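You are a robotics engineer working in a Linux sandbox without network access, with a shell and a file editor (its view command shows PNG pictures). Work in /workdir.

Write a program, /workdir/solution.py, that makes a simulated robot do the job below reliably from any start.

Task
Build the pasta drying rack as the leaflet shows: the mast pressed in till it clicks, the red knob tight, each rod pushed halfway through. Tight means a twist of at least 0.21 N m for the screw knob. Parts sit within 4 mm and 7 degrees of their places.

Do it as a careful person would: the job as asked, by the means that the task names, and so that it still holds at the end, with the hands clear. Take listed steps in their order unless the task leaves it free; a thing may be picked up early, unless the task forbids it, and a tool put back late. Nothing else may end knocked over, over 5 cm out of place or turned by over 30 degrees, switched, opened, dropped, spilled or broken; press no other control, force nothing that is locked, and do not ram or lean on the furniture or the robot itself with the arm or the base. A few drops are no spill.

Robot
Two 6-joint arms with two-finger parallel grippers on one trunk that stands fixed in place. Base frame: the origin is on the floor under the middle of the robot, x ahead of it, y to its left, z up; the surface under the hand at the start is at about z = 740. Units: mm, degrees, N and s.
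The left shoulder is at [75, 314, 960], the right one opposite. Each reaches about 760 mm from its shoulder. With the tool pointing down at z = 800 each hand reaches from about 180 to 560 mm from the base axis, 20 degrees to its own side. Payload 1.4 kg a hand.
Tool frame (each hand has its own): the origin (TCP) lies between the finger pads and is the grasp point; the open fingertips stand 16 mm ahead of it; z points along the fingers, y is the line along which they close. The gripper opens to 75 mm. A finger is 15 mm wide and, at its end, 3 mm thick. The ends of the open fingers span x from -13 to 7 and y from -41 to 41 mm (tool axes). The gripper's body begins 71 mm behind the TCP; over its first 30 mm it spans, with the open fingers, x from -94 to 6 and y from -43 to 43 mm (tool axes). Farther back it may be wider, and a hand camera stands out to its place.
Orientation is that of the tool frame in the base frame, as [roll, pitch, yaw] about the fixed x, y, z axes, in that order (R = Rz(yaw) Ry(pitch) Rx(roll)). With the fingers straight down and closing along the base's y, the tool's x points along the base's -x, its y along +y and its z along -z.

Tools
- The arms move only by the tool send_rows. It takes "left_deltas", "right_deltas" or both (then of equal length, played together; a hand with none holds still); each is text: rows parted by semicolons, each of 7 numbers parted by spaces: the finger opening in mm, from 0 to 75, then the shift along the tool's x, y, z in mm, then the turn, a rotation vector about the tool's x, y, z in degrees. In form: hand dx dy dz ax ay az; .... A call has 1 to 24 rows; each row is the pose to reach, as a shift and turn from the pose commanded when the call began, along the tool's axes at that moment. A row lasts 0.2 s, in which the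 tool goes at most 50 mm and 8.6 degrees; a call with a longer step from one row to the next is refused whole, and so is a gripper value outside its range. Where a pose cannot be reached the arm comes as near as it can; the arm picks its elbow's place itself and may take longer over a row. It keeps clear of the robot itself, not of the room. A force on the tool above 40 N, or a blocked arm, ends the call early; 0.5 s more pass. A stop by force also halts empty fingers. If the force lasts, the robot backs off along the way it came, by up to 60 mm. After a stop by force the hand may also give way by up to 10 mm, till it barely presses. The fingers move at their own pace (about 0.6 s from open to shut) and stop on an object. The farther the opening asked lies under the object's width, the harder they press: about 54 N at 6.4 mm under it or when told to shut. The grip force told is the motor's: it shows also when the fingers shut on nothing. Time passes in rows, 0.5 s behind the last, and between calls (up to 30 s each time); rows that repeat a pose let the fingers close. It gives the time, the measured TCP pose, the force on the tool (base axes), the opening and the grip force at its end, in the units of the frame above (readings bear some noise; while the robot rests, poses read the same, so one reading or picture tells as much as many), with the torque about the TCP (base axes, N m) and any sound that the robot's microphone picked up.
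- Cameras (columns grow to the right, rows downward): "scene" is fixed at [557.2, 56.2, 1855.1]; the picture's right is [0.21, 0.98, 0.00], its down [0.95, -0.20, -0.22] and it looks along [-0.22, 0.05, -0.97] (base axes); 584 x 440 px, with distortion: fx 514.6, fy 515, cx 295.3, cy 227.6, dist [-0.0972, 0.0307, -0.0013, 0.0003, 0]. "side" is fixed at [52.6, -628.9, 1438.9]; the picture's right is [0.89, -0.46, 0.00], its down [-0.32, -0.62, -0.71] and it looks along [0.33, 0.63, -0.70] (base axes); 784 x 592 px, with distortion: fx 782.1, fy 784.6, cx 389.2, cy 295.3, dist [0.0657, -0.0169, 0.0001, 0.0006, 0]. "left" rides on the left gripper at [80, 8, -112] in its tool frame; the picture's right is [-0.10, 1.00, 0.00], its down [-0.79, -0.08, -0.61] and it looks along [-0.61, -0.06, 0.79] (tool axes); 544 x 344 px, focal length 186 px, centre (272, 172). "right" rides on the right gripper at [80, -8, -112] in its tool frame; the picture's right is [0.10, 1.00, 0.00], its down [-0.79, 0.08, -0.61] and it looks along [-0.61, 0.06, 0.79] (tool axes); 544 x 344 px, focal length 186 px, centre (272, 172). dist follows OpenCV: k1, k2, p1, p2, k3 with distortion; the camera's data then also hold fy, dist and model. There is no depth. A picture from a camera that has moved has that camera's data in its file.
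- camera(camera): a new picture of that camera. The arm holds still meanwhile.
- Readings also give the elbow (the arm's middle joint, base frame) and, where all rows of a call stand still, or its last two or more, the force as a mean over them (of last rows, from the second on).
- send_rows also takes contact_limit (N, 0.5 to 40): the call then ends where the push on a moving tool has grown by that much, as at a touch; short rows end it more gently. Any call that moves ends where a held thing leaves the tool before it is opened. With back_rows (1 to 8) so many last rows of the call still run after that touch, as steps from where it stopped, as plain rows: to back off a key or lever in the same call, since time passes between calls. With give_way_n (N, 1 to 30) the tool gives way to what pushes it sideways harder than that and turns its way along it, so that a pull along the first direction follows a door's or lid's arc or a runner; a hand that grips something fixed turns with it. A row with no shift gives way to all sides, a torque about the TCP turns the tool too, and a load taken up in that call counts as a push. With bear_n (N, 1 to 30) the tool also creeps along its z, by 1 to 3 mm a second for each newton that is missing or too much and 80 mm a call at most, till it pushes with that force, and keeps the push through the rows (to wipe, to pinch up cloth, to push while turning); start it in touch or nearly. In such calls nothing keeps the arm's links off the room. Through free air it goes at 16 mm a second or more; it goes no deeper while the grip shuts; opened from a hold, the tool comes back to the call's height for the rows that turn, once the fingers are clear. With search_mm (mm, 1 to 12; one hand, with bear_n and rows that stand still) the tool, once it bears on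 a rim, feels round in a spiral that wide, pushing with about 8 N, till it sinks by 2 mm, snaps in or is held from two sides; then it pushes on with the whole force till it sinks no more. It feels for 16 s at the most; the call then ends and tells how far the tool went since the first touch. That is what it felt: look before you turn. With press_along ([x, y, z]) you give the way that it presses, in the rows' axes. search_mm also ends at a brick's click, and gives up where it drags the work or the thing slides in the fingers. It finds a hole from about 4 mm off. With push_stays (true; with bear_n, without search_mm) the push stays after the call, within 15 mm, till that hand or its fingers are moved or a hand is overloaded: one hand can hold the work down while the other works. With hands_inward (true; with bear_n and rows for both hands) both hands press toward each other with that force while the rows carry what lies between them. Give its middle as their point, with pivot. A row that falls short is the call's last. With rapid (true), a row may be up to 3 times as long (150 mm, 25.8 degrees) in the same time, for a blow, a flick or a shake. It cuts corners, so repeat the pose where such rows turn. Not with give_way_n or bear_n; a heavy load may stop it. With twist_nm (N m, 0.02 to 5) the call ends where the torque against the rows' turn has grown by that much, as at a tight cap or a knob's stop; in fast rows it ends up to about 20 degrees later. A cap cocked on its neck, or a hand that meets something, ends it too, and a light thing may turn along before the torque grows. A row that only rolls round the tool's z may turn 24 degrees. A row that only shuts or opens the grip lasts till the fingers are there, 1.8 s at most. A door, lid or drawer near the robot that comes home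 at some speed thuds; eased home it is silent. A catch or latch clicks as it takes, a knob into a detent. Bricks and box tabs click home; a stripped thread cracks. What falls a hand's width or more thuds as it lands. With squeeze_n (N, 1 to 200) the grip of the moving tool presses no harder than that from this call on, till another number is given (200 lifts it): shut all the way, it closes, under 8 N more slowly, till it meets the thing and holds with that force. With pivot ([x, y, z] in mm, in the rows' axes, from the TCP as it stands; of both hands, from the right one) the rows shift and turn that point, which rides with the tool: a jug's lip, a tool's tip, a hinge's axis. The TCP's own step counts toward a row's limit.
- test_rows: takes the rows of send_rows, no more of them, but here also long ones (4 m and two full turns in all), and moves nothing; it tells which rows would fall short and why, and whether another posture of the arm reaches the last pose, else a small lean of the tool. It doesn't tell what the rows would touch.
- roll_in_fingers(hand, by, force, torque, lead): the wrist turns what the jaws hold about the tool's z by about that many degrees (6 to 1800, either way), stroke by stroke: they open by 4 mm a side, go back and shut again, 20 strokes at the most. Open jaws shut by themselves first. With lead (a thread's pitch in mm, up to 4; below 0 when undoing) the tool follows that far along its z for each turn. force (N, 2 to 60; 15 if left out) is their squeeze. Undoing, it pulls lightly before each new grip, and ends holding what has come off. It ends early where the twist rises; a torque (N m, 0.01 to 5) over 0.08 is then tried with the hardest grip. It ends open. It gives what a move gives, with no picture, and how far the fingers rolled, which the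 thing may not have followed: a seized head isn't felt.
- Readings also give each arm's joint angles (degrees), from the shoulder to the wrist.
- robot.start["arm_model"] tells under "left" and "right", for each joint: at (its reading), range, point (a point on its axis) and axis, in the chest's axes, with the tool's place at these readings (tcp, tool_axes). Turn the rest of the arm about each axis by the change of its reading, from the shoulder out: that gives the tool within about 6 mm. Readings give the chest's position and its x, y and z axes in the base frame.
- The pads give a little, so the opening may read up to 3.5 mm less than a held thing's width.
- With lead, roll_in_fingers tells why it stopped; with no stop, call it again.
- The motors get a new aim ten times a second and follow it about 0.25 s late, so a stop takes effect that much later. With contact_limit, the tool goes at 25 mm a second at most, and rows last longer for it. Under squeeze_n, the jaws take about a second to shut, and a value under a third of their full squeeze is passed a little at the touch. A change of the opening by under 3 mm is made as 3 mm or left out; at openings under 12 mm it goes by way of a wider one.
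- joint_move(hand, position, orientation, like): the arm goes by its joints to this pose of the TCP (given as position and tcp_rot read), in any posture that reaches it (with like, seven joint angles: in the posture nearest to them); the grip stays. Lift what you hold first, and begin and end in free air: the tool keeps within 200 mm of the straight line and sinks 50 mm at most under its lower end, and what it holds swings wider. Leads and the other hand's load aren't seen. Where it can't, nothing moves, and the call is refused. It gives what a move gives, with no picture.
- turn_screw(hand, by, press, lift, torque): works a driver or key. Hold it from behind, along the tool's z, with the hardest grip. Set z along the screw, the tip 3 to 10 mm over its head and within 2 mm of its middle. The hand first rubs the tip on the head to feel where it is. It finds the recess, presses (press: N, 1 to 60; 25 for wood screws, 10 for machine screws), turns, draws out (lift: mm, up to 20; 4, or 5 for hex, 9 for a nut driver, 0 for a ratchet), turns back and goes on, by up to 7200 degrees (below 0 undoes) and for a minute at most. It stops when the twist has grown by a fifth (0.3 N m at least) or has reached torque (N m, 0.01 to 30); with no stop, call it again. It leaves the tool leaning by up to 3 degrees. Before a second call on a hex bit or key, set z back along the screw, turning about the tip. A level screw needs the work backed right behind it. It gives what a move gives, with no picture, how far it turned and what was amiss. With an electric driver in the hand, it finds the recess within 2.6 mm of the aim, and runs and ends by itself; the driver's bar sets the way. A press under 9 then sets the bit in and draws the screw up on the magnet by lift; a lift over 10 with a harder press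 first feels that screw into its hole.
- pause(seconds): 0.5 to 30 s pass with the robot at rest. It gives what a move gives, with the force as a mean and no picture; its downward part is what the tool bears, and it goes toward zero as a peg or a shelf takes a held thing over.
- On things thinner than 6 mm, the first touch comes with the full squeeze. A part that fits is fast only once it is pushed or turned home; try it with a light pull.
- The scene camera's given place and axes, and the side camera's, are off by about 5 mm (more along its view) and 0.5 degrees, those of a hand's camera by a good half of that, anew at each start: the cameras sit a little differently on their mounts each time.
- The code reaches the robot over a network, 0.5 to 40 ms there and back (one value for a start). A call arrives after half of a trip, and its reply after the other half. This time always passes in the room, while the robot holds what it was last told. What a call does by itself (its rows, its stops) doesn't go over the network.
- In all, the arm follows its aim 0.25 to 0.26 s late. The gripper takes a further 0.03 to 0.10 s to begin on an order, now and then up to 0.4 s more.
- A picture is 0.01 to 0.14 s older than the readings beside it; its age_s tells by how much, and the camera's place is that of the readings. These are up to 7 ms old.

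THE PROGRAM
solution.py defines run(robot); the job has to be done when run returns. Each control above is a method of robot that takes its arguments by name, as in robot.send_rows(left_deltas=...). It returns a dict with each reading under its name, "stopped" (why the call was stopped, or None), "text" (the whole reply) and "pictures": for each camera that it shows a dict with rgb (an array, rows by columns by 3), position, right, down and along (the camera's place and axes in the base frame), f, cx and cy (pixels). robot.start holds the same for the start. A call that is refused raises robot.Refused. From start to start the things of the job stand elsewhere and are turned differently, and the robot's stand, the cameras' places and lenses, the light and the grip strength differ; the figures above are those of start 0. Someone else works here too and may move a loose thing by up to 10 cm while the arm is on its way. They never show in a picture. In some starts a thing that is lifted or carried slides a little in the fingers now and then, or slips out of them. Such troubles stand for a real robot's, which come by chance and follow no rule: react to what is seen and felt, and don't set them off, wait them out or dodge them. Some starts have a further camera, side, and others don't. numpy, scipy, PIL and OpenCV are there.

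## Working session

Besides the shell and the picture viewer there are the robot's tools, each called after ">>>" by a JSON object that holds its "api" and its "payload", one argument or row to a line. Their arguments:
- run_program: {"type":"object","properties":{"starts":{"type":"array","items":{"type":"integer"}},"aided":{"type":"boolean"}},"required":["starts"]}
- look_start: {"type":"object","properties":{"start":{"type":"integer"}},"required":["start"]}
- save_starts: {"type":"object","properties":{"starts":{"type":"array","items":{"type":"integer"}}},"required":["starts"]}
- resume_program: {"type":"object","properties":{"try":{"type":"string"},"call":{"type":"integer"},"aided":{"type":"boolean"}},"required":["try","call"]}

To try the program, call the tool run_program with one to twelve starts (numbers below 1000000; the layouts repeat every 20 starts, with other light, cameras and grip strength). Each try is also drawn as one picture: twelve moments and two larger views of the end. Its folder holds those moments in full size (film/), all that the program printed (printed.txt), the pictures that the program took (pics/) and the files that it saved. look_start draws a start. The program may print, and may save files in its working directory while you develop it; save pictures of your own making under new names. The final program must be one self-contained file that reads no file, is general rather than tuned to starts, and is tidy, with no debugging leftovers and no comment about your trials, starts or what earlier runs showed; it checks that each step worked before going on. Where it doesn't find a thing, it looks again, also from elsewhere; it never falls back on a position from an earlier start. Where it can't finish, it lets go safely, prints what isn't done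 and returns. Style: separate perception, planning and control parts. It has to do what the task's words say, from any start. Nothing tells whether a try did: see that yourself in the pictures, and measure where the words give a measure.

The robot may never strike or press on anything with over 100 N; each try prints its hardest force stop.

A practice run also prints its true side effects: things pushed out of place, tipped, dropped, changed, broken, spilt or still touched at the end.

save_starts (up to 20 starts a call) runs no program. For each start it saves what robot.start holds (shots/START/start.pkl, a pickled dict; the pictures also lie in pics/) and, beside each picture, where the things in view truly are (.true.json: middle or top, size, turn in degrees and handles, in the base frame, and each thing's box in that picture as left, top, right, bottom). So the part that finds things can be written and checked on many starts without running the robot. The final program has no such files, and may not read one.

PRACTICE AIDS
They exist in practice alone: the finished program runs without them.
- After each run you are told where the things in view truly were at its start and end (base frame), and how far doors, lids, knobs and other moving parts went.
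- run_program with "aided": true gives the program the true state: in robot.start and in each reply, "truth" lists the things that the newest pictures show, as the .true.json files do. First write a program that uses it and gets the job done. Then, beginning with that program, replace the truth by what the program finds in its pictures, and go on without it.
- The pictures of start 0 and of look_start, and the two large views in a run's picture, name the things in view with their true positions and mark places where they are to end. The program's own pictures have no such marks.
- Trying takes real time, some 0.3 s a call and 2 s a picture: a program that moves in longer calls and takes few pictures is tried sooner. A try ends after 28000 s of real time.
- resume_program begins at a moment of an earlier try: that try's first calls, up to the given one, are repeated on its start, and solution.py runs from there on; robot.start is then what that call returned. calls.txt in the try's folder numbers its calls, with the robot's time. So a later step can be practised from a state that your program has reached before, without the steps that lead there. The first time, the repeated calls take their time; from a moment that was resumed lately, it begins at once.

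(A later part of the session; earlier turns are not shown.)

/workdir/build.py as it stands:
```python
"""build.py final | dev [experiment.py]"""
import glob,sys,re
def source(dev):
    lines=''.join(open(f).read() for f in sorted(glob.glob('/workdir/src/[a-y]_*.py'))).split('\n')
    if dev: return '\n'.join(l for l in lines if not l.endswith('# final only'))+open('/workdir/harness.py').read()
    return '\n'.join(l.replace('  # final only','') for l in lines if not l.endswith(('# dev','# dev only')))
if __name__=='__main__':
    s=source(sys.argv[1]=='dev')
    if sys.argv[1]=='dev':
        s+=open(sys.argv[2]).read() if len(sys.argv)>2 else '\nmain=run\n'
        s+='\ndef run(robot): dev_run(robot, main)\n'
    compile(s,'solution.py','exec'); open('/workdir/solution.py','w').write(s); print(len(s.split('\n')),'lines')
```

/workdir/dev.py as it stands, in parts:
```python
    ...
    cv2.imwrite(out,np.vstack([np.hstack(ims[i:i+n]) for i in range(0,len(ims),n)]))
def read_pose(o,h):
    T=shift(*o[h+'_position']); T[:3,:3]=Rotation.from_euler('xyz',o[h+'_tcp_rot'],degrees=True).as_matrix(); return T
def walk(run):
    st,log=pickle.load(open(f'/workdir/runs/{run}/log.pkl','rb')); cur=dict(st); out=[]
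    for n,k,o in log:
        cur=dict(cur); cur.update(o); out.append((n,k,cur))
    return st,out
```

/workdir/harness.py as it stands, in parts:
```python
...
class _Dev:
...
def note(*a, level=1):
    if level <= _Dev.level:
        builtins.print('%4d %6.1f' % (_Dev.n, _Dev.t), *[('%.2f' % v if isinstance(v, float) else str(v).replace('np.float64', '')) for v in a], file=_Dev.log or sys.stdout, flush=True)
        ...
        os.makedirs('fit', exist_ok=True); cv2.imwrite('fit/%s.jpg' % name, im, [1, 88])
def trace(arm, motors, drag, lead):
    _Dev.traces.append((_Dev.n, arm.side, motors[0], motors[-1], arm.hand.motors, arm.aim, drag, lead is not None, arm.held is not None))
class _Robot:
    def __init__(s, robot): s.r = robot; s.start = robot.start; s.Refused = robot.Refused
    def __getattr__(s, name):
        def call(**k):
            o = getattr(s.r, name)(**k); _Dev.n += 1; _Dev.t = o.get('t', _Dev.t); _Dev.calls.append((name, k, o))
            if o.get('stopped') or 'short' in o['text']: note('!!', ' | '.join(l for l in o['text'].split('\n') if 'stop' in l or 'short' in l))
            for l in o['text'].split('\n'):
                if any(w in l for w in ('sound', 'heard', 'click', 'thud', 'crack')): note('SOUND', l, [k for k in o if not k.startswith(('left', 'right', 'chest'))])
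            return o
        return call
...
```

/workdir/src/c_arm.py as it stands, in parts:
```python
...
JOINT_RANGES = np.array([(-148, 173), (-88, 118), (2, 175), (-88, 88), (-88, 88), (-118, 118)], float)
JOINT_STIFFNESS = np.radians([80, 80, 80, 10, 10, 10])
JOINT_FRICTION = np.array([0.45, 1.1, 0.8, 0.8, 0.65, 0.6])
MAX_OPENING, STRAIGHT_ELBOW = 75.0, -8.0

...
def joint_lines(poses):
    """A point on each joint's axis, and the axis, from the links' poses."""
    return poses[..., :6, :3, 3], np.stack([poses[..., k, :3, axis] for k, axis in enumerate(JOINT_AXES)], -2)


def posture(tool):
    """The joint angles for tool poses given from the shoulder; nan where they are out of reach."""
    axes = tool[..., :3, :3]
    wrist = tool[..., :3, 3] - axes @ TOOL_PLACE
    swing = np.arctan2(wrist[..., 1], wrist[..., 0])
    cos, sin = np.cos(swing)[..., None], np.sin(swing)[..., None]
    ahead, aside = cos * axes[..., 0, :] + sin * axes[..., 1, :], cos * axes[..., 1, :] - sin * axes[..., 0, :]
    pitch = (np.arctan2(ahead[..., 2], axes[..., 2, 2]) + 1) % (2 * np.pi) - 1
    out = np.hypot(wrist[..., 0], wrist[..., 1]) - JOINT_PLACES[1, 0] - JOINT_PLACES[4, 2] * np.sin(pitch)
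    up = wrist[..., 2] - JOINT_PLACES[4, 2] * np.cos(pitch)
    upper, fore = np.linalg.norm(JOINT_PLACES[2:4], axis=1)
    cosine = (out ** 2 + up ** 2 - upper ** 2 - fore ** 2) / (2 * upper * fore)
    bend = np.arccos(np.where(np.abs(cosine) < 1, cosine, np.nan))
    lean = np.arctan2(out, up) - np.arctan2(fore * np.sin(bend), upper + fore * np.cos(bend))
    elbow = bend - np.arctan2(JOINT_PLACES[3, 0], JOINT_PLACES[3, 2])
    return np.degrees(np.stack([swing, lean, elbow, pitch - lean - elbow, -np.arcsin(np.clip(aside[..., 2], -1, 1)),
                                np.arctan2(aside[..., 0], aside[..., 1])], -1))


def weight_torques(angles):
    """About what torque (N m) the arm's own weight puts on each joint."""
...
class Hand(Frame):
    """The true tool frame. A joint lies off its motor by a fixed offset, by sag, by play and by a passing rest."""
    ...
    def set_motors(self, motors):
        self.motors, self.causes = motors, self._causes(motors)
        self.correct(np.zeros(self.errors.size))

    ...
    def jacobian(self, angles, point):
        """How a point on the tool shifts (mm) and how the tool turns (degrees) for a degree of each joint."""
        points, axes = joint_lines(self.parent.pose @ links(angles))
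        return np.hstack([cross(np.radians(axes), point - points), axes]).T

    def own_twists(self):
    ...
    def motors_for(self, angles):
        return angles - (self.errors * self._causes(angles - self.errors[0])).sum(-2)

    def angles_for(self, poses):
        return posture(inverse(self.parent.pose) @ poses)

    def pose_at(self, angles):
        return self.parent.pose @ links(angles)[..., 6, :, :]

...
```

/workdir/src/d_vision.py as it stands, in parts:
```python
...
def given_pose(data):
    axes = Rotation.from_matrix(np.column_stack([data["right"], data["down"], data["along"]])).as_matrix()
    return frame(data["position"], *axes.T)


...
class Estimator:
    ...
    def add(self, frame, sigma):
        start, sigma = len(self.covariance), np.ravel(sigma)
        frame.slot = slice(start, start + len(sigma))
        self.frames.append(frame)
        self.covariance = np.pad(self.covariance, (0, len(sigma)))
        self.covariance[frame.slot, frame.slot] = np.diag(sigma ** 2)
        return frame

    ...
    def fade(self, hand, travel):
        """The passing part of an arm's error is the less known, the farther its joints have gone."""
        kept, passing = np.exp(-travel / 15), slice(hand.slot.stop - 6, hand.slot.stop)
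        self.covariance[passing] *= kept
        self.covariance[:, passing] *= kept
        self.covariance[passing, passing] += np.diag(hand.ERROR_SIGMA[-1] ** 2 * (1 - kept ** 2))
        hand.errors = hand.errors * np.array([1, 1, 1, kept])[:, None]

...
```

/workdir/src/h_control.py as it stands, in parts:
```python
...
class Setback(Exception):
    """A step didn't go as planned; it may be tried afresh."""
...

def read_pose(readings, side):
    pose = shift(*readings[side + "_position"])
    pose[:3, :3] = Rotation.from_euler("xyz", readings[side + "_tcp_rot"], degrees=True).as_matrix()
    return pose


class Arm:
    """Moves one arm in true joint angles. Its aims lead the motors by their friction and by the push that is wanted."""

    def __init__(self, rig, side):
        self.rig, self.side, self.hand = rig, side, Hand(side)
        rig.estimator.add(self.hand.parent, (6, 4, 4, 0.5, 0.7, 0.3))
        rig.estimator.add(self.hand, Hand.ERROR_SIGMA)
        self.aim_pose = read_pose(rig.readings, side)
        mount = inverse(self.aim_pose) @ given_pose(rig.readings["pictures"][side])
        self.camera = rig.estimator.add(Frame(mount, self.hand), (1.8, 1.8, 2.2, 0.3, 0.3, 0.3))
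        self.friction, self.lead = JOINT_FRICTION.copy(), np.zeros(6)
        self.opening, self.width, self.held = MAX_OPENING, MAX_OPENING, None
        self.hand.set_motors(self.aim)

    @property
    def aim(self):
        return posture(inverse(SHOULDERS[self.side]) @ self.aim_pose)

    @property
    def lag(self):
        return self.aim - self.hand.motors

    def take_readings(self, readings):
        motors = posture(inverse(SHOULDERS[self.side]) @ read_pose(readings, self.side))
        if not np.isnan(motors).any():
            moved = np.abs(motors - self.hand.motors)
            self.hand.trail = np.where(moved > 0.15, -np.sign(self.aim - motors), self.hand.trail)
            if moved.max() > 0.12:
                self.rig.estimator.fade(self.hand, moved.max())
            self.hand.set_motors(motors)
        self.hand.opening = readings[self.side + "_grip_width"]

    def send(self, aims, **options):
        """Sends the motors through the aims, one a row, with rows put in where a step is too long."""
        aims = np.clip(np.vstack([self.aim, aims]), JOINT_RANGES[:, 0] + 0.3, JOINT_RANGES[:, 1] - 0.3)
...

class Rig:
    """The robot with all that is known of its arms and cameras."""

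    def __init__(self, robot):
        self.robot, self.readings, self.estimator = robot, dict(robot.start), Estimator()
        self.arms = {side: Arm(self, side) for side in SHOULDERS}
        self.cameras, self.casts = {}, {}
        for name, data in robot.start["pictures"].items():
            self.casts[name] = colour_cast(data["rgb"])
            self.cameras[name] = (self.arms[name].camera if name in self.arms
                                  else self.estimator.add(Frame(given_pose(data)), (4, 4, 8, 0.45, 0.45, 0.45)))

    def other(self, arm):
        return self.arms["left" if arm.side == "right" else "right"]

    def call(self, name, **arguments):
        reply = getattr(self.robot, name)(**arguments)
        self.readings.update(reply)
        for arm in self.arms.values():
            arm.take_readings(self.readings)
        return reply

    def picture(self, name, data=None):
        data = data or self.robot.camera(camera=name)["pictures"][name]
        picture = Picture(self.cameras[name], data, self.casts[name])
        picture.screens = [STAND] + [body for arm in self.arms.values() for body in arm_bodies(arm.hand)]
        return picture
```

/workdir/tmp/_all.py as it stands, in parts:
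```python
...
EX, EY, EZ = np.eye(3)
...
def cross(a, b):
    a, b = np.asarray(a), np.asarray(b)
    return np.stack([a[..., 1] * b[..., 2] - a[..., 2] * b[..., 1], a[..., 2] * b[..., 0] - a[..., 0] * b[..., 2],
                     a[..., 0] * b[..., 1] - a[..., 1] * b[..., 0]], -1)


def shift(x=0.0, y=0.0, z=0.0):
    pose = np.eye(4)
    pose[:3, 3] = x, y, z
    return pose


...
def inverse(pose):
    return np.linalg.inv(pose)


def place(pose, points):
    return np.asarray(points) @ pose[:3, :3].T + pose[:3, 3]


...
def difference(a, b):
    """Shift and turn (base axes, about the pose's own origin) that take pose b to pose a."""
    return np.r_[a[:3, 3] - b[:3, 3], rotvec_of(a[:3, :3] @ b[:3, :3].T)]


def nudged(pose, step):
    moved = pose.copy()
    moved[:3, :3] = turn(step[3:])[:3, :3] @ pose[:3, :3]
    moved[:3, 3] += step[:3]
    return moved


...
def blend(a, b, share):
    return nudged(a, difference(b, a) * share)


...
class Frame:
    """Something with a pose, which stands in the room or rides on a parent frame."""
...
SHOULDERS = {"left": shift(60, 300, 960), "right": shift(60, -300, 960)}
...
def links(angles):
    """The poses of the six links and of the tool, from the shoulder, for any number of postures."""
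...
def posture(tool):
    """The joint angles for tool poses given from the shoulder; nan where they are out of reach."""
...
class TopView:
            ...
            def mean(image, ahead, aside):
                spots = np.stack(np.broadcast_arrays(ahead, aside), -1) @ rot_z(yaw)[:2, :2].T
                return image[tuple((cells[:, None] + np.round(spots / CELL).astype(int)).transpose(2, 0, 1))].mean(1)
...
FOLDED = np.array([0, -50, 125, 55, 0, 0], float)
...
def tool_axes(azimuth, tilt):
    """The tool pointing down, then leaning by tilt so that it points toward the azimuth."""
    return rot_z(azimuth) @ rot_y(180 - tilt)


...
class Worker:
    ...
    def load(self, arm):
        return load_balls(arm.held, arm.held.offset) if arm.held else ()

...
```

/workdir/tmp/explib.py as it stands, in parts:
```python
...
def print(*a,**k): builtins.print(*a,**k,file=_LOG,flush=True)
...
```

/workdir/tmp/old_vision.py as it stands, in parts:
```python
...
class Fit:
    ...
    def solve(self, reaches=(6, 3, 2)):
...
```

>>> {"api": "run_program", "payload": {
  "starts": [0]
}}

```text
start 0: the program ran to its end; ended at 100 s after 98 calls; force stops 0; side effects: none; picture: runs/008_start0/film.png
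truly, at the start (base frame, mm): marble foot middle [339.0, 57.0, 755.0], turned -92.0 degrees; short cross block middle [257.0, 535.0, 752.0], turned -126.0 degrees; drying rod middle [365.0, -129.0, 757.0], turned -85.0 degrees; drying rod middle [368.0, -164.0, 757.0], turned -85.0 degrees; square spacer middle [593.0, 291.0, 753.0], turned -112.0 degrees; medium cross block middle [478.0, 370.0, 752.0], turned -177.0 degrees; drying rod middle [372.0, -200.0, 757.0], turned -85.0 degrees; drying rod middle [375.0, -236.0, 757.0], turned -85.0 degrees; square spacer middle [336.0, 441.0, 753.0], turned 122.0 degrees; long cross block middle [297.0, 297.0, 752.0], turned -51.0 degrees; drying rod middle [378.0, -272.0, 757.0], turned -85.0 degrees; drying rod middle [382.0, -308.0, 757.0], turned -85.0 degrees; round collar middle [601.0, 411.0, 744.0], turned 123.0 degrees; rack mast middle [364.0, 180.0, 754.0], turned -83.0 degrees; screw knob middle [505.0, -12.0, 753.0], turned 36.0 degrees; rod rest middle [373.0, -218.0, 749.0], turned -85.0 degrees
truly, at the end (base frame, mm): marble foot middle [339.0, 57.0, 755.0], turned -92.0 degrees; short cross block middle [257.0, 535.0, 752.0], turned -126.0 degrees; drying rod middle [365.0, -129.0, 757.0], turned -85.0 degrees; drying rod middle [368.0, -164.0, 757.0], turned -85.0 degrees; square spacer middle [593.0, 291.0, 753.0], turned -112.0 degrees; medium cross block middle [478.0, 370.0, 752.0], turned -177.0 degrees; drying rod middle [372.0, -200.0, 757.0], turned -85.0 degrees; drying rod middle [375.0, -236.0, 757.0], turned -85.0 degrees; square spacer middle [336.0, 441.0, 753.0], turned 122.0 degrees; long cross block middle [297.0, 297.0, 752.0], turned -51.0 degrees; drying rod middle [378.0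, -272.0, 757.0], turned -85.0 degrees; drying rod middle [382.0, -308.0, 757.0], turned -85.0 degrees; round collar middle [601.0, 411.0, 744.0], turned 123.0 degrees; rack mast middle [364.0, 180.0, 754.0], turned -83.0 degrees; screw knob middle [505.0, -12.0, 753.0], turned 36.0 degrees; rod rest middle [373.0, -218.0, 749.0], turned -85.0 degrees
```

```bash
cd /workdir; cat > tmp/st.py <<'E'
import sys,pickle,numpy as np
np.set_printoptions(precision=2,suppress=True,linewidth=220,formatter={'float':lambda v:'%5.2f'%v})
o=pickle.load(open(f'/workdir/runs/{sys.argv[1]}/steps.pkl','rb')); p=o[0][3]
for tag,t,a,m in o:
    print('%-6s'%tag,'mv',m-p if tag!='arr' else m.round(),'lag',a-m); p=m
E
python3 tmp/st.py 008_start0
```

```text
arr    mv [17.00 -12.00 126.00 30.00 31.00 37.00] lag [-0.80 -0.93  0.64 -0.91  0.35 -1.17]
wait   mv [-0.01 -0.03  0.04 -0.03 -0.01 -0.01] lag [-0.78 -0.91  0.60 -0.88  0.36 -1.16]
wait   mv [-0.01 -0.03  0.04 -0.03 -0.01 -0.01] lag [-0.77 -0.88  0.55 -0.86  0.37 -1.14]
wait   mv [-0.03  0.02  0.01 -0.04 -0.02 -0.03] lag [-0.74 -0.90  0.54 -0.81  0.39 -1.11]
up     mv [ 0.09  0.04  0.10 -0.03  0.29  0.05] lag [-0.57 -0.69  0.69 -0.54  0.35 -0.91]
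up     mv [-0.05  0.00  0.04  0.02  0.06 -0.28] lag [-0.27 -0.44  0.91 -0.31  0.54 -0.38]
up     mv [ 0.08 -0.00  0.16  0.07  0.09  0.11] lag [-0.10 -0.19  1.00 -0.13  0.70 -0.24]
up     mv [ 0.25  0.01  0.56 -0.02  0.46  0.05] lag [-0.10  0.05  0.69  0.14  0.49 -0.03]
up     mv [ 0.03 -0.01  0.25 -0.09  0.00 -0.04] lag [ 0.12  0.31  0.69  0.48  0.74  0.26]
up     mv [ 0.01 -0.00  0.24  0.12  0.23  0.05] lag [ 0.36  0.57  0.70  0.61  0.76  0.45]
up     mv [ 0.07 -0.03  0.38  0.08  0.15  0.06] lag [ 0.54  0.85  0.57  0.78  0.86  0.64]
up     mv [ 0.16  0.54  0.12  0.21  0.15  0.21] lag [ 0.63  0.56  0.70  0.82  0.96  0.68]
up     mv [ 0.40 -0.01  0.39  0.22  0.32  0.39] lag [ 0.48  0.81  0.57  0.85  0.89  0.55]
up     mv [ 0.35  0.72  0.10  0.55  0.36  0.38] lag [ 0.38  0.35  0.72  0.55  0.78  0.42]
up     mv [ 0.23  0.02  0.28  0.41  0.11  0.30] lag [ 0.41  0.58  0.69  0.39  0.92  0.37]
up     mv [ 0.45  0.23  0.08  0.26  0.53  0.64] lag [ 0.21  0.60  0.85  0.38  0.64 -0.03]
wait   mv [-0.04  0.04  0.17 -0.01 -0.09 -0.09] lag [ 0.25  0.57  0.69  0.39  0.73  0.06]
down   mv [ 0.00  0.01 -0.03  0.04  0.03 -0.06] lag [-0.00  0.30  0.47  0.10  0.45 -0.13]
down   mv [-0.19 -0.03 -0.06  0.04 -0.04 -0.10] lag [-0.06  0.09  0.28 -0.18  0.24 -0.28]
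down   mv [-0.14 -0.03  0.01 -0.01 -0.05  0.02] lag [-0.17 -0.13  0.02 -0.42  0.04 -0.55]
down   mv [-0.07  0.06 -0.10  0.06  0.02  0.03] lag [-0.35 -0.44 -0.12 -0.73 -0.22 -0.83]
down   mv [-0.26 -0.02  0.01 -0.14 -0.06 -0.64] lag [-0.34 -0.67 -0.39 -0.84 -0.41 -0.45]
down   mv [-0.15 -0.15  0.06 -0.51 -0.02 -0.12] lag [-0.44 -0.77 -0.70 -0.57 -0.64 -0.58]
down   mv [-0.34 -0.07 -0.20  0.06 -0.36 -0.22] lag [-0.35 -0.95 -0.75 -0.88 -0.53 -0.61]
down   mv [-0.12 -0.55  0.09 -0.13 -0.14 -0.31] lag [-0.48 -0.65 -1.10 -0.99 -0.63 -0.54]
down   mv [-0.26 -0.30 -0.11 -0.59 -0.12 -0.40] lag [-0.47 -0.60 -1.24 -0.65 -0.76 -0.39]
down   mv [-0.15  0.03 -0.82 -0.03 -0.28  0.04] lag [-0.57 -0.88 -0.67 -0.87 -0.73 -0.69]
down   mv [-0.17 -0.29 -0.10 -0.18 -0.14 -0.20] lag [-0.65 -0.84 -0.82 -0.94 -0.84 -0.73]
down   mv [-0.42 -0.18 -0.03 -0.32 -0.26 -0.37] lag [-0.49 -0.91 -1.04 -0.86 -0.82 -0.62]
down   mv [-0.41 -0.60 -0.08 -0.41 -0.59 -0.30] lag [-0.33 -0.56 -1.20 -0.71 -0.49 -0.57]
down   mv [-0.02 -0.36 -0.33 -0.25 -0.07 -0.23] lag [-0.56 -0.45 -1.13 -0.70 -0.67 -0.59]
down   mv [-0.30 -0.04 -0.31 -0.07 -0.14 -0.15] lag [-0.51 -0.67 -1.06 -0.89 -0.78 -0.69]
down   mv [-0.22 -0.31 -0.13 -0.15 -0.18 -0.26] lag [-0.54 -0.60 -1.19 -0.99 -0.85 -0.69]
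up1    mv [ 0.29 -0.02  0.03 -0.08 -0.08 -0.04] lag [ 0.16  0.42 -0.22  0.09  0.24  0.36]
up1    mv [ 0.82  0.62  0.28  0.22  0.46  0.82] lag [ 0.34  0.80  0.50  0.87  0.78  0.54]
up1    mv [ 1.06  0.94  0.93  1.17  0.91  1.08] lag [ 0.28  0.85  0.58  0.70  0.87  0.46]
up.1   mv [ 0.11  0.40  0.05  0.21  0.22  0.35] lag [ 0.27  0.56  0.63  0.60  0.75  0.21]
up.1   mv [ 0.01  0.48 -0.07  0.36  0.04  0.12] lag [ 0.35  0.17  0.80  0.34  0.81  0.19]
up.1   mv [ 0.04 -0.00 -0.01  0.11  0.10  0.08] lag [ 0.41  0.27  0.91  0.33  0.81  0.21]
up.1   mv [ 0.15 -0.07  0.57 -0.09  0.14  0.04] lag [ 0.36  0.44  0.44  0.52  0.77  0.27]
up.1   mv [ 0.12  0.02  0.10  0.02  0.00 -0.06] lag [ 0.35  0.52  0.44  0.60  0.87  0.44]
up.1   mv [-0.04  0.03  0.11  0.11 -0.04  0.02] lag [ 0.49  0.58  0.43  0.59  1.01  0.51]
down1  mv [-0.32 -0.05 -0.03 -0.03  0.05 -0.06] lag [-0.20 -0.37 -0.54 -0.39 -0.04 -0.42]
down1  mv [-0.82 -0.75 -0.37 -0.62 -0.41 -0.90] lag [-0.37 -0.62 -1.17 -0.76 -0.63 -0.52]
down1  mv [-0.75 -0.81 -1.39 -0.59 -0.68 -0.71] lag [-0.62 -0.81 -0.78 -1.17 -0.96 -0.81]
dither mv [-0.40 -0.68 -1.02 -0.39 -0.89 -0.42] lag [-0.23 -0.13  0.24 -0.78 -0.07 -0.39]
dither mv [-0.31  0.33  0.83 -0.99 -0.34 -0.46] lag [ 0.08 -0.46 -0.59  0.21  0.27  0.07]
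dither mv [-0.20 -0.11 -1.11  0.30 -0.06 -0.22] lag [ 0.28 -0.35  0.52 -0.09  0.33  0.29]
arr    mv [23.00 24.00 89.00 76.00 75.00 99.00] lag [ 0.39  1.46 -1.19  0.51  1.23  0.85]
wait   mv [ 0.02  0.06 -0.11  0.10 -0.00  0.08] lag [ 0.37  1.40 -1.08  0.41  1.23  0.77]
wait   mv [ 0.01 -0.14  0.16 -0.35  0.01 -0.32] lag [ 0.36  1.54 -1.23  0.77  1.22  1.09]
wait   mv [ 0.01  0.20 -0.27  0.45 -0.02  0.40] lag [ 0.36  1.34 -0.97  0.32  1.24  0.70]
up     mv [ 0.12  0.19  0.17 -0.07  0.29  0.21] lag [ 0.49  1.40 -0.89  0.64  1.20  0.74]
up     mv [ 0.18  0.16 -0.11 -0.05  0.20  0.15] lag [ 0.55  1.49 -0.53  0.95  1.24  0.84]
up     mv [ 0.38  1.02  0.01  1.58  0.14  1.31] lag [ 0.43  0.72 -0.28 -0.39  1.36 -0.22]
up     mv [ 0.30  0.03 -0.04  0.32  0.39  0.34] lag [ 0.38  0.94  0.01 -0.45  1.22 -0.31]
up     mv [ 0.19 -0.13  0.23 -0.82  0.32 -0.49] lag [ 0.44  1.32  0.03  0.61  1.14  0.43]
up     mv [ 0.35  0.58  0.01  0.54  0.21  0.47] lag [ 0.35  0.99  0.27  0.32  1.18  0.21]
up     mv [ 0.29  0.38  0.43  0.74  0.36  0.72] lag [ 0.31  0.86  0.09 -0.17  1.06 -0.27]
up     mv [ 0.11  0.53 -0.04  0.49  0.19  0.37] lag [ 0.45  0.58  0.38 -0.41  1.13 -0.39]
up     mv [ 0.36  0.03  0.06 -0.03  0.21  0.06] lag [ 0.34  0.80  0.57 -0.13  1.17 -0.20]
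up     mv [ 0.08  0.03  0.62 -0.21  0.23 -0.09] lag [ 0.51  1.02  0.20  0.33  1.19  0.14]
up     mv [ 0.26 -0.15  0.27 -0.51  0.24 -0.39] lag [ 0.50  1.42  0.17  1.09  1.20  0.79]
up     mv [ 0.28  0.31  0.05  0.58  0.30  0.52] lag [ 0.47  1.36  0.37  0.76  1.15  0.52]
wait   mv [ 0.02 -0.10  0.19 -0.38  0.04 -0.36] lag [ 0.45  1.47  0.18  1.14  1.11  0.88]
down   mv [-0.02  0.16 -0.22  0.45 -0.02  0.37] lag [ 0.21  1.06  0.16  0.43  0.88  0.26]
down   mv [-0.17 -0.16  0.19 -0.26  0.05 -0.32] lag [ 0.13  0.96 -0.28  0.44  0.58  0.32]
down   mv [-0.06  0.07 -0.13  0.26 -0.00  0.18] lag [-0.06  0.64 -0.39 -0.07  0.34 -0.11]
down   mv [-0.15 -0.25  0.26 -1.08  0.03 -1.28] lag [-0.16  0.64 -0.91  0.76  0.05  0.93]
down   mv [-0.01  0.33 -0.89  0.76 -0.03  0.56] lag [-0.39  0.06 -0.27 -0.26 -0.16  0.12]
down   mv [-0.29 -0.27  0.20 -1.51 -0.03 -1.25] lag [-0.36  0.08 -0.73  1.01 -0.38  1.12]
down   mv [-0.23 -0.02 -0.21  0.50  0.04  0.46] lag [-0.37 -0.16 -0.77  0.26 -0.67  0.41]
down   mv [-0.27  0.07 -0.26 -0.30 -0.05 -0.24] lag [-0.36 -0.48 -0.76  0.31 -0.87  0.41]
down   mv [-0.18 -0.04 -0.37  0.06 -0.21  0.13] lag [-0.43 -0.69 -0.64 -0.01 -0.91  0.03]
down   mv [-0.44  0.03 -0.04  0.11 -0.13  0.17] lag [-0.24 -0.97 -0.85 -0.37 -1.03 -0.39]
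down   mv [-0.27 -0.07 -0.02 -1.23 -0.57 -1.29] lag [-0.21 -1.15 -1.08  0.62 -0.71  0.65]
down   mv [ 0.05 -0.30 -0.01 -0.07  0.04 -0.01] lag [-0.51 -1.10 -1.32  0.44 -1.00  0.40]
down   mv [-0.21  0.06 -1.14  0.77 -0.41  0.40] lag [-0.55 -1.41 -0.43 -0.58 -0.85 -0.25]
down   mv [-0.31  0.06 -0.67  0.50 -0.35  0.27] lag [-0.49 -1.72 -0.01 -1.33 -0.75 -0.77]
down   mv [-0.29 -0.76 -0.01 -1.16 -0.18 -0.78] lag [-0.44 -1.21 -0.25 -0.42 -0.82 -0.24]
down   mv [-0.04 -0.12  0.07 -0.23 -0.19 -0.29] lag [-0.65 -1.34 -0.57 -0.44 -0.88 -0.20]
up1    mv [ 0.26  0.11 -0.02  0.54  0.07  0.77] lag [ 0.09 -0.45  0.46  0.01  0.05  0.03]
up1    mv [ 0.73  0.07  0.27  0.92 -0.04  0.58] lag [ 0.35  0.47  1.19  0.10  1.09  0.44]
up1    mv [ 1.12  0.41  1.89  0.33  0.91  0.84] lag [ 0.23  1.06  0.29  0.77  1.17  0.61]
up.1   mv [ 0.06  0.33 -0.19  1.23  0.09  1.08] lag [ 0.27  0.83  0.58 -0.36  1.18 -0.37]
up.1   mv [-0.03  0.08  0.15 -0.13  0.07 -0.22] lag [ 0.41  0.85  0.53 -0.13  1.21 -0.05]
up.1   mv [ 0.09  0.08  0.39 -0.01  0.29  0.09] lag [ 0.41  0.87  0.24 -0.02  1.02 -0.04]
up.1   mv [ 0.11 -0.02  0.30 -0.06  0.05  0.00] lag [ 0.40  0.99  0.04  0.14  1.07  0.06]
up.1   mv [ 0.01  0.04  0.07 -0.04  0.01  0.03] lag [ 0.49  1.05  0.07  0.28  1.16  0.13]
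up.1   mv [ 0.03  0.04 -0.06  0.08  0.25 -0.07] lag [ 0.56  1.11  0.23  0.31  1.01  0.30]
down1  mv [-0.27 -0.15  0.02 -0.35 -0.05 -0.25] lag [-0.17  0.26 -0.79 -0.35  0.06 -0.45]
down1  mv [-0.85  0.08 -0.69 -0.93  0.05 -0.64] lag [-0.33 -0.81 -1.10 -0.41 -0.99 -0.81]
down1  mv [-1.03 -0.24 -1.51 -0.91 -0.85 -1.00] lag [-0.30 -1.57 -0.59 -0.50 -1.14 -0.81]
dither mv [-0.15 -1.41 -0.14 -0.09 -1.19 -0.56] lag [-0.15 -0.16 -0.45 -0.41  0.05 -0.25]
dither mv [-0.31 -0.58  0.71 -0.94  0.04 -0.82] lag [ 0.16  0.42 -1.15  0.54  0.01  0.57]
dither mv [ 0.33  0.16 -0.55  1.39 -0.03  1.56] lag [-0.17  0.26 -0.61 -0.86  0.05 -0.98]
```

```bash
cd /workdir; cat > tmp/st2.py <<'E'
from dev import *
np.set_printoptions(formatter={'float':lambda v:'%6.2f'%v})
st,out=walk('008_start0')
print(out[50][2]['text']); print([k for k in out[50][2]]); print(out[50][2]['left_position'],out[50][2]['left_tcp_rot'])
p=None
for n,k,o in out[49:80]:
    m=posture(inverse(SHOULDERS['left'])@read_pose(o,'left')); j=np.array(o['left_joint angles'])
    j6=np.array([j[0],j[1],j[3],j[4],90-j[5],j[6]])
    print(j,m, o['left_position'],o['left_tcp_rot'])
E
./py tmp/st2.py
```

```text
t: 52.9
left_position: [447.7, 300.8, 1002.6]
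left_tcp_rot: [-179.5, 74.8, 110.7]
left_contact_force: [-2.3, -3.4, -1.3]
left_mean force: [-2.79, -3.61, -0.88]
left_torque: [0.06, 0.03, 0.02]
left_grip_width: 75.0
left_grip_force: 0.1
left_joint angles: [-22.7, 24.0, 0.0, 88.8, 76.4, 15.4, -99.4]
left_elbow: [178.0, 349.1, 1201.0]
right_position: [268.1, -46.7, 990.1]
right_tcp_rot: [-179.9, 0.3, -179.1]
right_contact_force: [1.5, 0.0, 0.5]
right_mean force: [0.02, -0.17, 0.12]
right_torque: [-0.04, -0.01, 0.02]
right_grip_width: 75.0
right_grip_force: 0.1
right_joint angles: [45.3, 19.0, 0.0, 80.0, 80.9, 90.3, 44.5]
right_elbow: [134.0, -225.0, 1209.9]
left joints allow a turn about the tool's z of: [10.0, -230.0]
chest position: [0.0, 0.0, 960.2]
chest axes: [[1.0, 0.0, 0.0], [0.0, 1.0, 0.0], [0.0, 0.0, 1.0]]
['stopped', 'text', 't', 'left_position', 'left_tcp_rot', 'left_contact_force', 'left_torque', 'left_grip_width', 'left_grip_force', 'left_joint angles', 'left_elbow', 'right_position', 'right_tcp_rot', 'right_contact_force', 'right_torque', 'right_grip_width', 'right_grip_force', 'right_joint angles', 'right_elbow', 'chest position', 'chest axes', 'pictures', 'arm_model', "left joints allow a turn about the tool's z of", 'left_mean force', 'right_mean force']
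[447.7, 300.8, 1002.6] [-179.5, 74.8, 110.7]
[-22.70  24.00   0.00  88.80  76.40  15.50 -99.30] [ 22.68  23.98  88.77  76.33  74.50  99.20] [447.7, 300.9, 1002.4] [-179.2, 74.7, 111.0]
[-22.70  24.00   0.00  88.80  76.40  15.40 -99.40] [ 22.69  23.97  88.80  76.37  74.60  99.34] [447.7, 300.8, 1002.6] [-179.5, 74.8, 110.7]
[-22.70  24.00   0.00  88.70  76.40  15.40 -99.40] [ 22.70  24.03  88.69  76.46  74.60  99.42] [447.9, 301.0, 1002.7] [-179.6, 74.8, 110.6]
[-22.70  24.00   0.00  88.70  76.50  15.40 -99.40] [ 22.71  23.90  88.85  76.11  74.61  99.10] [448.0, 301.1, 1002.8] [-179.7, 74.8, 110.6]
[-22.70  24.00   0.00  88.70  76.50  15.40 -99.40] [ 22.72  24.09  88.58  76.56  74.60  99.49] [448.1, 301.2, 1002.8] [-179.7, 74.8, 110.5]
[-22.80  24.40   0.00  88.70  76.60  15.10 -99.80] [ 22.84  24.29  88.75  76.49  74.89  99.70] [448.3, 301.6, 1001.7] [-179.4, 75.1, 110.9]
[-23.10  24.40   0.00  88.70  76.50  14.90 -99.90] [ 23.02  24.45  88.64  76.43  75.09  99.85] [449.2, 302.9, 1001.7] [180.0, 75.3, 110.5]
[-23.40  25.40   0.00  88.70  77.90  14.80 -101.10] [ 23.40  25.47  88.65  78.02  75.23 101.16] [446.9, 304.2, 996.6] [-174.7, 75.5, 115.7]
[-23.70  25.40   0.00  88.70  78.10  14.30 -101.30] [ 23.70  25.50  88.61  78.33  75.62 101.50] [446.9, 305.6, 997.7] [-174.7, 75.9, 116.0]
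[-23.90  25.50   0.00  88.70  77.70  14.00 -101.20] [ 23.88  25.37  88.83  77.52  75.94 101.01] [448.1, 306.9, 998.1] [-175.7, 76.2, 115.4]
[-24.20  26.00   0.00  88.70  78.20  13.90 -101.60] [ 24.23  25.95  88.84  78.06  76.16 101.49] [447.6, 308.7, 995.4] [-172.8, 76.4, 118.5]
[-24.50  26.30   0.00  89.30  78.70  13.50 -102.10] [ 24.52  26.33  89.28  78.80  76.52 102.21] [445.5, 309.1, 992.8] [-169.0, 76.7, 122.4]
[-24.60  26.80   0.00  89.20  79.20  13.30 -102.50] [ 24.63  26.86  89.23  79.29  76.70 102.58] [445.2, 309.4, 990.6] [-166.2, 76.8, 125.2]
[-25.00  26.90   0.00  89.30  79.20  13.10 -102.50] [ 24.99  26.89  89.30  79.26  76.91 102.64] [445.3, 311.6, 990.7] [-166.0, 77.0, 125.8]
[-25.10  26.90   0.00  89.90  79.10  12.90 -102.50] [ 25.07  26.91  89.92  79.05  77.14 102.54] [444.0, 311.2, 988.7] [-163.5, 77.1, 128.4]
[-25.40  26.90   0.00  90.00  79.00  12.60 -102.60] [ 25.33  26.76  90.19  78.54  77.38 102.15] [444.2, 312.7, 988.9] [-163.3, 77.3, 129.0]
[-25.60  27.00   0.00  90.30  79.00  12.30 -102.60] [ 25.61  27.07  90.24  79.12  77.68 102.67] [443.5, 313.8, 988.0] [-161.0, 77.5, 131.5]
[-25.60  27.10   0.00  90.30  79.00  12.30 -102.60] [ 25.63  26.97  90.43  78.74  77.72 102.31] [443.5, 313.9, 987.8] [-160.7, 77.5, 131.9]
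[-25.60  27.00   0.00  90.30  79.00  12.30 -102.50] [ 25.61  27.13  90.21  79.19  77.70 102.68] [443.5, 313.8, 987.9] [-160.6, 77.5, 131.9]
[-25.50  27.00   0.00  90.30  79.10  12.30 -102.50] [ 25.44  26.97  90.39  78.93  77.75 102.36] [443.3, 312.5, 988.1] [-160.2, 77.5, 132.2]
[-25.40  27.00   0.00  90.30  79.10  12.30 -102.50] [ 25.39  27.05  90.26  79.19  77.75 102.55] [443.3, 312.1, 988.3] [-160.1, 77.5, 132.2]
[-25.30  27.00   0.00  90.30  78.60  12.30 -101.70] [ 25.23  26.80  90.52  78.12  77.78 101.26] [444.0, 311.4, 988.3] [-159.3, 77.4, 133.1]
[-25.20  27.00   0.00  89.80  78.60  12.30 -101.60] [ 25.22  27.13  89.64  78.88  77.74 101.82] [445.6, 312.1, 990.0] [-160.8, 77.5, 131.5]
[-25.00  26.90   0.00  89.80  77.70  12.30 -100.90] [ 24.93  26.86  89.84  77.37  77.71 100.57] [447.5, 311.1, 990.0] [-162.5, 77.5, 129.8]
[-24.70  26.90   0.00  89.50  78.10  12.30 -101.20] [ 24.70  26.84  89.63  77.87  77.75 101.03] [447.4, 309.4, 991.2] [-163.2, 77.6, 128.8]
[-24.40  26.90   0.00  89.40  77.50  12.30 -100.70] [ 24.44  26.91  89.37  77.57  77.70 100.78] [448.8, 308.3, 991.5] [-164.4, 77.6, 127.4]
[-24.20  26.90   0.00  89.00  77.60  12.50 -100.90] [ 24.26  26.88  89.00  77.64  77.49 100.91] [449.7, 307.8, 992.6] [-166.7, 77.5, 124.9]
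[-23.80  26.90   0.00  89.00  77.60  12.70 -100.90] [ 23.81  26.90  88.96  77.75  77.36 101.08] [449.6, 304.9, 992.3] [-167.1, 77.4, 124.0]
[-23.60  26.80   0.00  88.90  76.60  13.20 -99.90] [ 23.54  26.83  88.94  76.51  76.79  99.80] [451.1, 304.6, 990.8] [-167.9, 76.8, 123.1]
[-23.60  26.60   0.00  88.80  76.60  13.20 -99.90] [ 23.59  26.54  88.93  76.44  76.84  99.79] [451.2, 304.9, 992.7] [-169.5, 76.9, 121.6]
[-23.40  26.60   0.00  87.80  77.20  13.60 -100.10] [ 23.38  26.60  87.79  77.21  76.43 100.19] [452.9, 304.8, 996.0] [-172.7, 76.6, 118.1]
```

```bash
cd /workdir; cat > tmp/st3.py <<'E'
from dev import *
np.set_printoptions(formatter={'float':lambda v:'%6.3f'%v})
# how the pose reading and the joint reading agree
for run in ('007_start0','008_start0'):
    st,out=walk(run); D=[]; 
    for n,k,o in out:
      for s in ('left','right'):
        j=np.array(o[s+'_joint angles']); m=np.array([-j[0],j[1],j[3],j[4],90-j[5],-j[6]])
        D.append(difference(read_pose(o,s),SHOULDERS[s]@links(m)[6]))
    D=np.array(D); print(D[::2].mean(0),D[::2].std(0)); print(D[1::2].mean(0),D[1::2].std(0))
print(st['pictures']['left'].keys(), st['pictures']['left']['position'], st['pictures']['left']['right'])
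print(st['arm_model']['left'])
E
./py tmp/st3.py
```

```text
[-0.003  0.000  0.005  0.004 -0.003  0.007] [ 0.169  0.178  0.198  0.038  0.042  0.055]
[-0.014 208.934  0.048 43.657 -0.004 -46.767] [ 0.197 371.968  0.211 41.535  0.056 32.980]
[ 0.020 -0.007 -0.015 -0.005 -0.003  0.006] [ 0.171  0.233  0.218  0.039  0.052  0.046]
[ 0.057 506.575  0.062 -0.244 -0.019  1.747] [ 0.220  0.231  0.000  0.000  0.000  0.050]
dict_keys(['position', 'right', 'down', 'along', 'f', 'cx', 'cy', 'age_s', 'rgb']) [148.500 507.700 1077.200] [ 0.087  0.996 -0.009]
{'at': [-43.43, 5.01, 0.0, 103.13, 72.76, 90.32, -42.86], 'range': [[-148.0, 173.0], [-88.0, 118.0], [0.0, 0.0], [2.0, 175.0], [-88.0, 88.0], [2.0, 178.0], [-118.0, 118.0]], 'point': [[60.0, 300.0, -40.9], [74.5, 313.7, 0.0], [74.5, 313.7, 0.0], [91.3, 329.6, 263.0], [273.9, 502.5, 243.7], [301.8, 528.8, 169.1], [272.5, 501.4, 134.4]], 'axis': [[0.0, 0.0, -1.0], [-0.6874, 0.7262, 0.0], [0.0, 0.0, 0.0], [-0.6874, 0.7262, 0.0], [-0.6874, 0.7262, 0.0], [0.7261, 0.6874, -0.0158], [0.0153, 0.0068, 0.9999]], 'slides': [False, False, False, False, False, False, False], 'tcp': [226.5, 500.1, 4.1], 'tool_axes': [[-0.9998, -0.0097, 0.0154], [-0.0099, 0.9999, -0.0067], [-0.0153, -0.0068, -0.9999]]}
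```

```bash
cd /workdir; cat > tmp/st3.py <<'E'
from dev import *
np.set_printoptions(formatter={'float':lambda v:'%6.3f'%v})
for run in ('007_start0',):
    st,out=walk(run); D=[]; 
    for n,k,o in out:
        s='right';j=np.array(o[s+'_joint angles']); m=np.array([j[0],j[1],j[3],j[4],j[5]-90,j[6]])
        D.append(difference(read_pose(o,s),SHOULDERS[s]@links(m)[6]))
    D=np.array(D); print(D.mean(0),D.std(0))
print(st['arm_model']['right']['range'],st['arm_model']['right']['at'])
E
./py tmp/st3.py
python3 - <<'E'
import re
p='/workdir/src/h_control.py'; s=open(p).read()
a=s.index('def read_pose'); b=s.index('class Rig')
new='''def read_pose(readings, side):
    pose = shift(*readings[side + "_position"])
    pose[:3, :3] = Rotation.from_euler("xyz", readings[side + "_tcp_rot"], degrees=True).as_matrix()
    return pose


def read_motors(readings, side):
    """The motors' angles, from their own readings and that of the tool's pose, since both are rounded."""
    read, sign = readings[side + "_joint angles"], -1 if side == "left" else 1
    motors = np.array([sign * read[0], read[1], read[3], read[4], sign * (read[5] - 90), sign * read[6]])
    poses, weights = SHOULDERS[side] @ links(motors), np.repeat((0.4, 0.9), 3)
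    effect = weights[:, None] * joint_effects(poses, poses[6, :3, 3])
    return motors + np.linalg.solve(effect.T @ effect + np.eye(6), effect.T @ (weights * difference(read_pose(readings, side), poses[6])))


class Friction:
    """Learns how far each motor trails its aim: by a bias, and by a drag against the way that it goes."""

    def __init__(self):
        self.surplus, self.covariance = np.zeros((6, 2)), np.tile(np.diag([0.25, 0.2]) ** 2, (6, 1, 1))

    def lag(self, motors, ways):
        usual = JOINT_FRICTION + LOAD_FRICTION * np.abs(weight_torques(motors))
        return self.surplus[:, 0] + ways * (usual + self.surplus[:, 1])

    def forget(self, travel):
        kept = np.exp(-travel / 70)
        self.surplus *= kept
        self.covariance = self.covariance * kept ** 2 + Friction().covariance * (1 - kept ** 2 + 0.02)

    def learn(self, motors, ways, lag):
        """Takes in the lag of the joints that have just gone their ways (1 or -1; 0 for the others)."""
        rows = np.column_stack([np.abs(ways), ways])
        spread = np.einsum("jab,jb->ja", self.covariance, rows)
        gain = spread / ((spread * rows).sum(1, keepdims=True) + 0.15 ** 2)
        self.surplus += gain * np.clip(lag - self.lag(motors, ways), -0.7, 0.7)[:, None]
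        self.covariance -= gain[:, :, None] * spread[:, None]


class Arm:
    """Moves one arm in true joint angles. Its aims lead the motors by their friction and by the push that is wanted."""

    STEP_SCATTER = np.array([0.1, 0.2, 0.2, 0.15, 0.12, 0.15])

    def __init__(self, rig, side):
        self.rig, self.side, self.hand, self.friction = rig, side, Hand(side), Friction()
        rig.estimator.add(self.hand.parent, (6, 4, 4, 0.5, 0.7, 0.3))
        rig.estimator.add(self.hand, Hand.ERROR_SIGMA)
        self.hand.set_motors(read_motors(rig.readings, side))
        self.aim, self.ways = self.hand.motors, np.zeros(6)
        mount = inverse(read_pose(rig.readings, side)) @ given_pose(rig.readings["pictures"][side])
        self.camera = rig.estimator.add(Frame(mount, self.hand), (1.8, 1.8, 2.2, 0.3, 0.3, 0.3))
        self.opening, self.width, self.held = MAX_OPENING, MAX_OPENING, None

    @property
    def lag(self):
        return self.aim - self.hand.motors

    def take_readings(self, readings):
        motors = read_motors(readings, self.side)
        moved = np.abs(motors - self.hand.motors)
        self.hand.trail = np.where(moved > 0.15, -np.sign(self.aim - motors), self.hand.trail)
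        if moved.max() > 0.12:
            self.rig.estimator.fade(self.hand, moved.max())
            self.friction.forget(moved[1:].max())
        self.hand.set_motors(motors)
        self.hand.opening = readings[self.side + "_grip_width"]

    def send(self, aims, **options):
        """Sends the motors through the aims, one a row, with rows put in where a step is too long."""
        aims = np.vstack([self.aim, np.clip(aims, JOINT_RANGES[:, 0] + 0.3, JOINT_RANGES[:, 1] - 0.5)])
        counts = np.ceil(self._strides(aims) / 1.15 + 1e-6).astype(int)
        aims = np.vstack([np.linspace(a, b, count + 1)[1:] for a, b, count in zip(aims, aims[1:], counts)])
        for chunk in np.array_split(aims, -(-len(aims) // 24)):
            local = inverse(links(self.aim)[6]) @ links(chunk)[:, 6]
            rows = np.hstack([local[:, :3, 3], Rotation.from_matrix(local[:, :3, :3]).as_rotvec(degrees=True)])
            text = ";".join(f"{self.opening:.1f} " + " ".join(f"{value:.4f}" for value in row) for row in rows)
            self.aim = chunk[-1]
            reply = self.rig.call("send_rows", **{self.side + "_deltas": text}, **options)
            if reply["stopped"]:
                self.anchor()
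                raise (Slipped if self.held and self.hand.opening < self.width - 6 else Setback)(str(reply["stopped"]))
        return reply

    def _strides(self, postures):
        """The steps between postures, as shares of a brisk row."""
        poses = links(postures)[:, 6]
        local = inverse(poses[:-1]) @ poses[1:]
        return np.max([np.linalg.norm(local[:, :3, 3], axis=1) / 40, np.abs(np.diff(postures, axis=0)).max(1) / 9,
                       np.degrees(Rotation.from_matrix(local[:, :3, :3]).magnitude()) / 7], axis=0)

    def anchor(self):
        """Makes the aim known again, after the robot has changed it."""
        self.aim, self.ways = self.hand.motors, np.zeros(6)

    def lead(self, angles, force=(0, 0, 0), point=(0, 0, 0), torque=(0, 0, 0)):
        """How far the aims must lead for the tool to exert a force (N) at a point (tool frame) and a torque (N m)."""
        jacobian = self.hand.jacobian(angles, place(self.hand.pose_at(angles), point))
        return (np.degrees(jacobian[:3]).T @ force / 1000 + jacobian[3:].T @ torque) / JOINT_STIFFNESS

    def carrying(self, angles):
        """The lead that bears the load's weight."""
        if not self.held:
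            return np.zeros(6)
        return self.lead(angles, EZ * WEIGHTS[self.held.kind], place(self.held.offset, self.held.shape.middle))

    def aim_for(self, angles, ways, push=None):
        """The aim that takes the joints, going their ways, to true angles. push(angles) gives the lead for a push."""
        motors = self.hand.motors + self.hand.motors_for(angles) - self.hand.motors_for(self.hand.angles)
        return motors + self.friction.lag(motors, ways) + self.carrying(angles) + (push(angles) if push else 0)

    def follow(self, waypoints, pace=1.0, push=None, rest=1, free=True, **options):
        """Goes through true joint angles, easing in and out. If it goes free of all touch, it learns the friction."""
        hand, waypoints = self.hand, np.vstack([self.hand.angles, waypoints])
        if np.isnan(waypoints).any():
            raise Setback("out of reach")
        fine = np.vstack([waypoints[:1]] + [np.linspace(a, b, 9)[1:] for a, b in itertools.pairwise(waypoints)])
        along = np.r_[0, np.cumsum(self._strides(fine) + 1e-9)]
        count = int(np.ceil(along[-1] / pace + min(2.0, 4 * along[-1] / pace)))
        speeds = np.minimum(np.minimum(np.arange(count) + 0.7, np.arange(count)[::-1] + 0.5), 2.2)
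        angles = np.column_stack([np.interp(np.cumsum(speeds) / speeds.sum() * along[-1], along, joint) for joint in fine.T])
        aims, start, self.ways = [], hand.motors, 0.7 * self.ways
        for before, after in itertools.pairwise([hand.angles, *angles]):
            self.ways = np.clip(self.ways + (after - before) / 0.08, -1, 1)
            aims.append(self.aim_for(after, self.ways, push))
        wanted = aims[-1] - self.friction.lag(hand.motors_for(angles[-1]), self.ways) - self.carrying(angles[-1])  # dev
        reply = self.send(aims + aims[-1:] * rest, **options)
        if free and not push:
            ways = np.trunc(self.ways)
            slid = (ways * (hand.motors - start) > 0.1) | (np.abs(hand.motors - start) > 3)
            stuck = ways * (self.lag - self.carrying(hand.angles) - self.friction.lag(hand.motors, ways)) > 0
            self.friction.learn(hand.motors, ways * (slid | stuck), self.lag - self.carrying(hand.angles))
        trace(self, start, wanted, free and not push)  # dev
        return reply

    def line(self, pose, pace=0.5, **options):
        """Takes the tool straight to a pose."""
        start = self.hand.pose
        miss = difference(pose, start)
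        count = int(max(np.linalg.norm(miss[:3]) / 12, np.linalg.norm(miss[3:]) / 4)) + 1
        return self.follow(self.hand.angles_for(np.array([blend(start, pose, (k + 1) / count) for k in range(count)])), pace, **options)

    def trim(self, pose, point, tolerances, axes=None, tries=4):
        """Brings a point of the tool to where it is when the tool has the pose, by the finer joints where they can.

        The tolerances are along and about the axes. Tells whether they were met.
        """
        weights = np.kron(np.eye(2), np.eye(3) if axes is None else axes[:3, :3].T) / np.asarray(tolerances, float)[:, None]
        for attempt in range(tries + 1):
            miss = weights @ difference(pose @ shift(*point), self.hand.pose @ shift(*point))
            note('    trim', attempt, miss * tolerances, level=2)  # dev
            if np.abs(miss).max() < 1 or attempt == tries:
                break
            effect = weights @ self.hand.jacobian(self.hand.angles, place(self.hand.pose, point))
            options = []
            for used in np.array(list(itertools.product((0, 1), repeat=6))[1:]):
                change = np.linalg.solve(effect.T @ effect * np.outer(used, used) + 0.1 * np.eye(6), used * (effect.T @ miss))
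                scatter = (effect ** 2).sum(0) @ (used * self.STEP_SCATTER ** 2)
                options.append((((effect @ change - miss) ** 2).sum() + 0.1 * change @ change + 0.6 * scatter, change))
            self.follow([self.hand.angles + min(options, key=lambda option: option[0])[1]], rest=0)
        return np.abs(miss).max() < 1

    def slacken(self):
        """Sets the aims so that the arm pushes on nothing."""
        self.ways = np.zeros(6)
        self.send([self.aim_for(self.hand.angles, self.ways)])

    def set_opening(self, opening, **options):
        self.opening = opening
        self.send([self.aim] * 2, **options)


'''
open(p,'w').write(s[:a]+new+s[b:])
p='/workdir/src/c_arm.py'; s=open(p).read()
s=s.replace('''JOINT_FRICTION = np.array([0.45, 1.1, 0.8, 0.8, 0.65, 0.6])
''','''JOINT_FRICTION = np.array([0.45, 0.55, 0.55, 0.65, 0.65, 0.6])
LOAD_FRICTION = np.array([0.0, 0.06, 0.04, 0.15, 0.3, 0.0])
''')
s=s.replace('''def posture(tool):''','''def joint_effects(poses, point):
    """How a point on the tool shifts (mm) and how the tool turns (degrees) for a degree of each joint."""
    points, axes = joint_lines(poses)
    return np.hstack([cross(np.radians(axes), point - points), axes]).T


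def posture(tool):''')
s=s.replace('''        """How a point on the tool shifts (mm) and how the tool turns (degrees) for a degree of each joint."""
        points, axes = joint_lines(self.parent.pose @ links(angles))
        return np.hstack([cross(np.radians(axes), point - points), axes]).T
''','''        return joint_effects(self.parent.pose @ links(angles), point)
''')
open(p,'w').write(s)
p='/workdir/src/b_parts.py'; s=open(p).read()
s=s.replace('''KIT = [''','''WEIGHTS = {"mast": 1.05, "short block": 0.4, "medium block": 0.55, "long block": 0.7, "spacer": 0.08, "collar": 0.07,
           "knob": 0.2, "rod": 0.13}
KIT = [''')
open(p,'w').write(s)
p='/workdir/harness.py'; s=open(p).read()
a=s.index('def trace'); b=s.index('class _Robot')
s=s[:a]+'''def trace(arm, start, wanted, free):
    _Dev.traces.append((_Dev.n, arm.side, start, wanted, arm.hand.motors, arm.aim, arm.ways, free, arm.held and arm.held.kind, arm.carrying(arm.hand.angles)))
'''+s[b:]
open(p,'w').write(s)
E
cat > tmp/tr.py <<'E'
import sys,pickle,numpy as np
np.set_printoptions(precision=2,suppress=True,linewidth=220,formatter={'float':lambda v:'%5.2f'%v})
lo,hi=(int(sys.argv[2]),int(sys.argv[3])) if len(sys.argv)>2 else (0,1e9)
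for n,side,m0,m1,m,aim,ways,free,held,c in pickle.load(open(f'/workdir/runs/{sys.argv[1]}/traces.pkl','rb')):
    if lo<=n<=hi: print(n,side[0],'H' if held else '-','F' if free else '-','mv',m1-m0,'err',m-m1,'lag',aim-m-c)
E
cat > tmp/e6.py <<'E'
def main(robot):
    rig=Rig(robot); rng=np.random.default_rng(1); _Dev.level=2
    for side,mir in (('left',1),('right',-1)):
      arm=rig.arms[side]; hand=arm.hand
      for x,y,z,az,t in ((380,330,960,-30,45),(450,300,1000,-50,65),(300,350,900,0,0),(520,330,900,0,25),(330,200,1080,-60,45),(400,400,870,20,10),(420,250,1000,-40,50),(250,450,900,40,-10)):
        pose=shift(x,mir*y,z)@tool_axes(az*mir,t)
        arm.follow([hand.angles_for(shift(0,0,30)@pose)])
        note('big',difference(hand.pose,shift(0,0,30)@pose))
        arm.line(pose,.4); p=np.array([0,0,25.])
        for k in range(2):
            note('TRIM',arm.trim(pose,p,(.5,.5,1.5,1.2,1.2,1.2),tries=6))
            pose=nudged(pose,rng.normal(size=6)*(1,1,1,.3,.3,.3))
      arm.follow([FOLDED+(mir*45,0,0,0,0,0)])
E
python3 build.py dev tmp/e6.py
```

```text
[-0.014  0.035  0.048 -0.008 -0.010  0.019] [ 0.197  0.226  0.211  0.045  0.051  0.050]
[[-148.0, 173.0], [-88.0, 118.0], [0.0, 0.0], [2.0, 175.0], [-88.0, 88.0], [2.0, 178.0], [-118.0, 118.0]] [45.33, 19.01, 0.0, 79.96, 80.9, 90.29, 44.48]
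2005 lines
```

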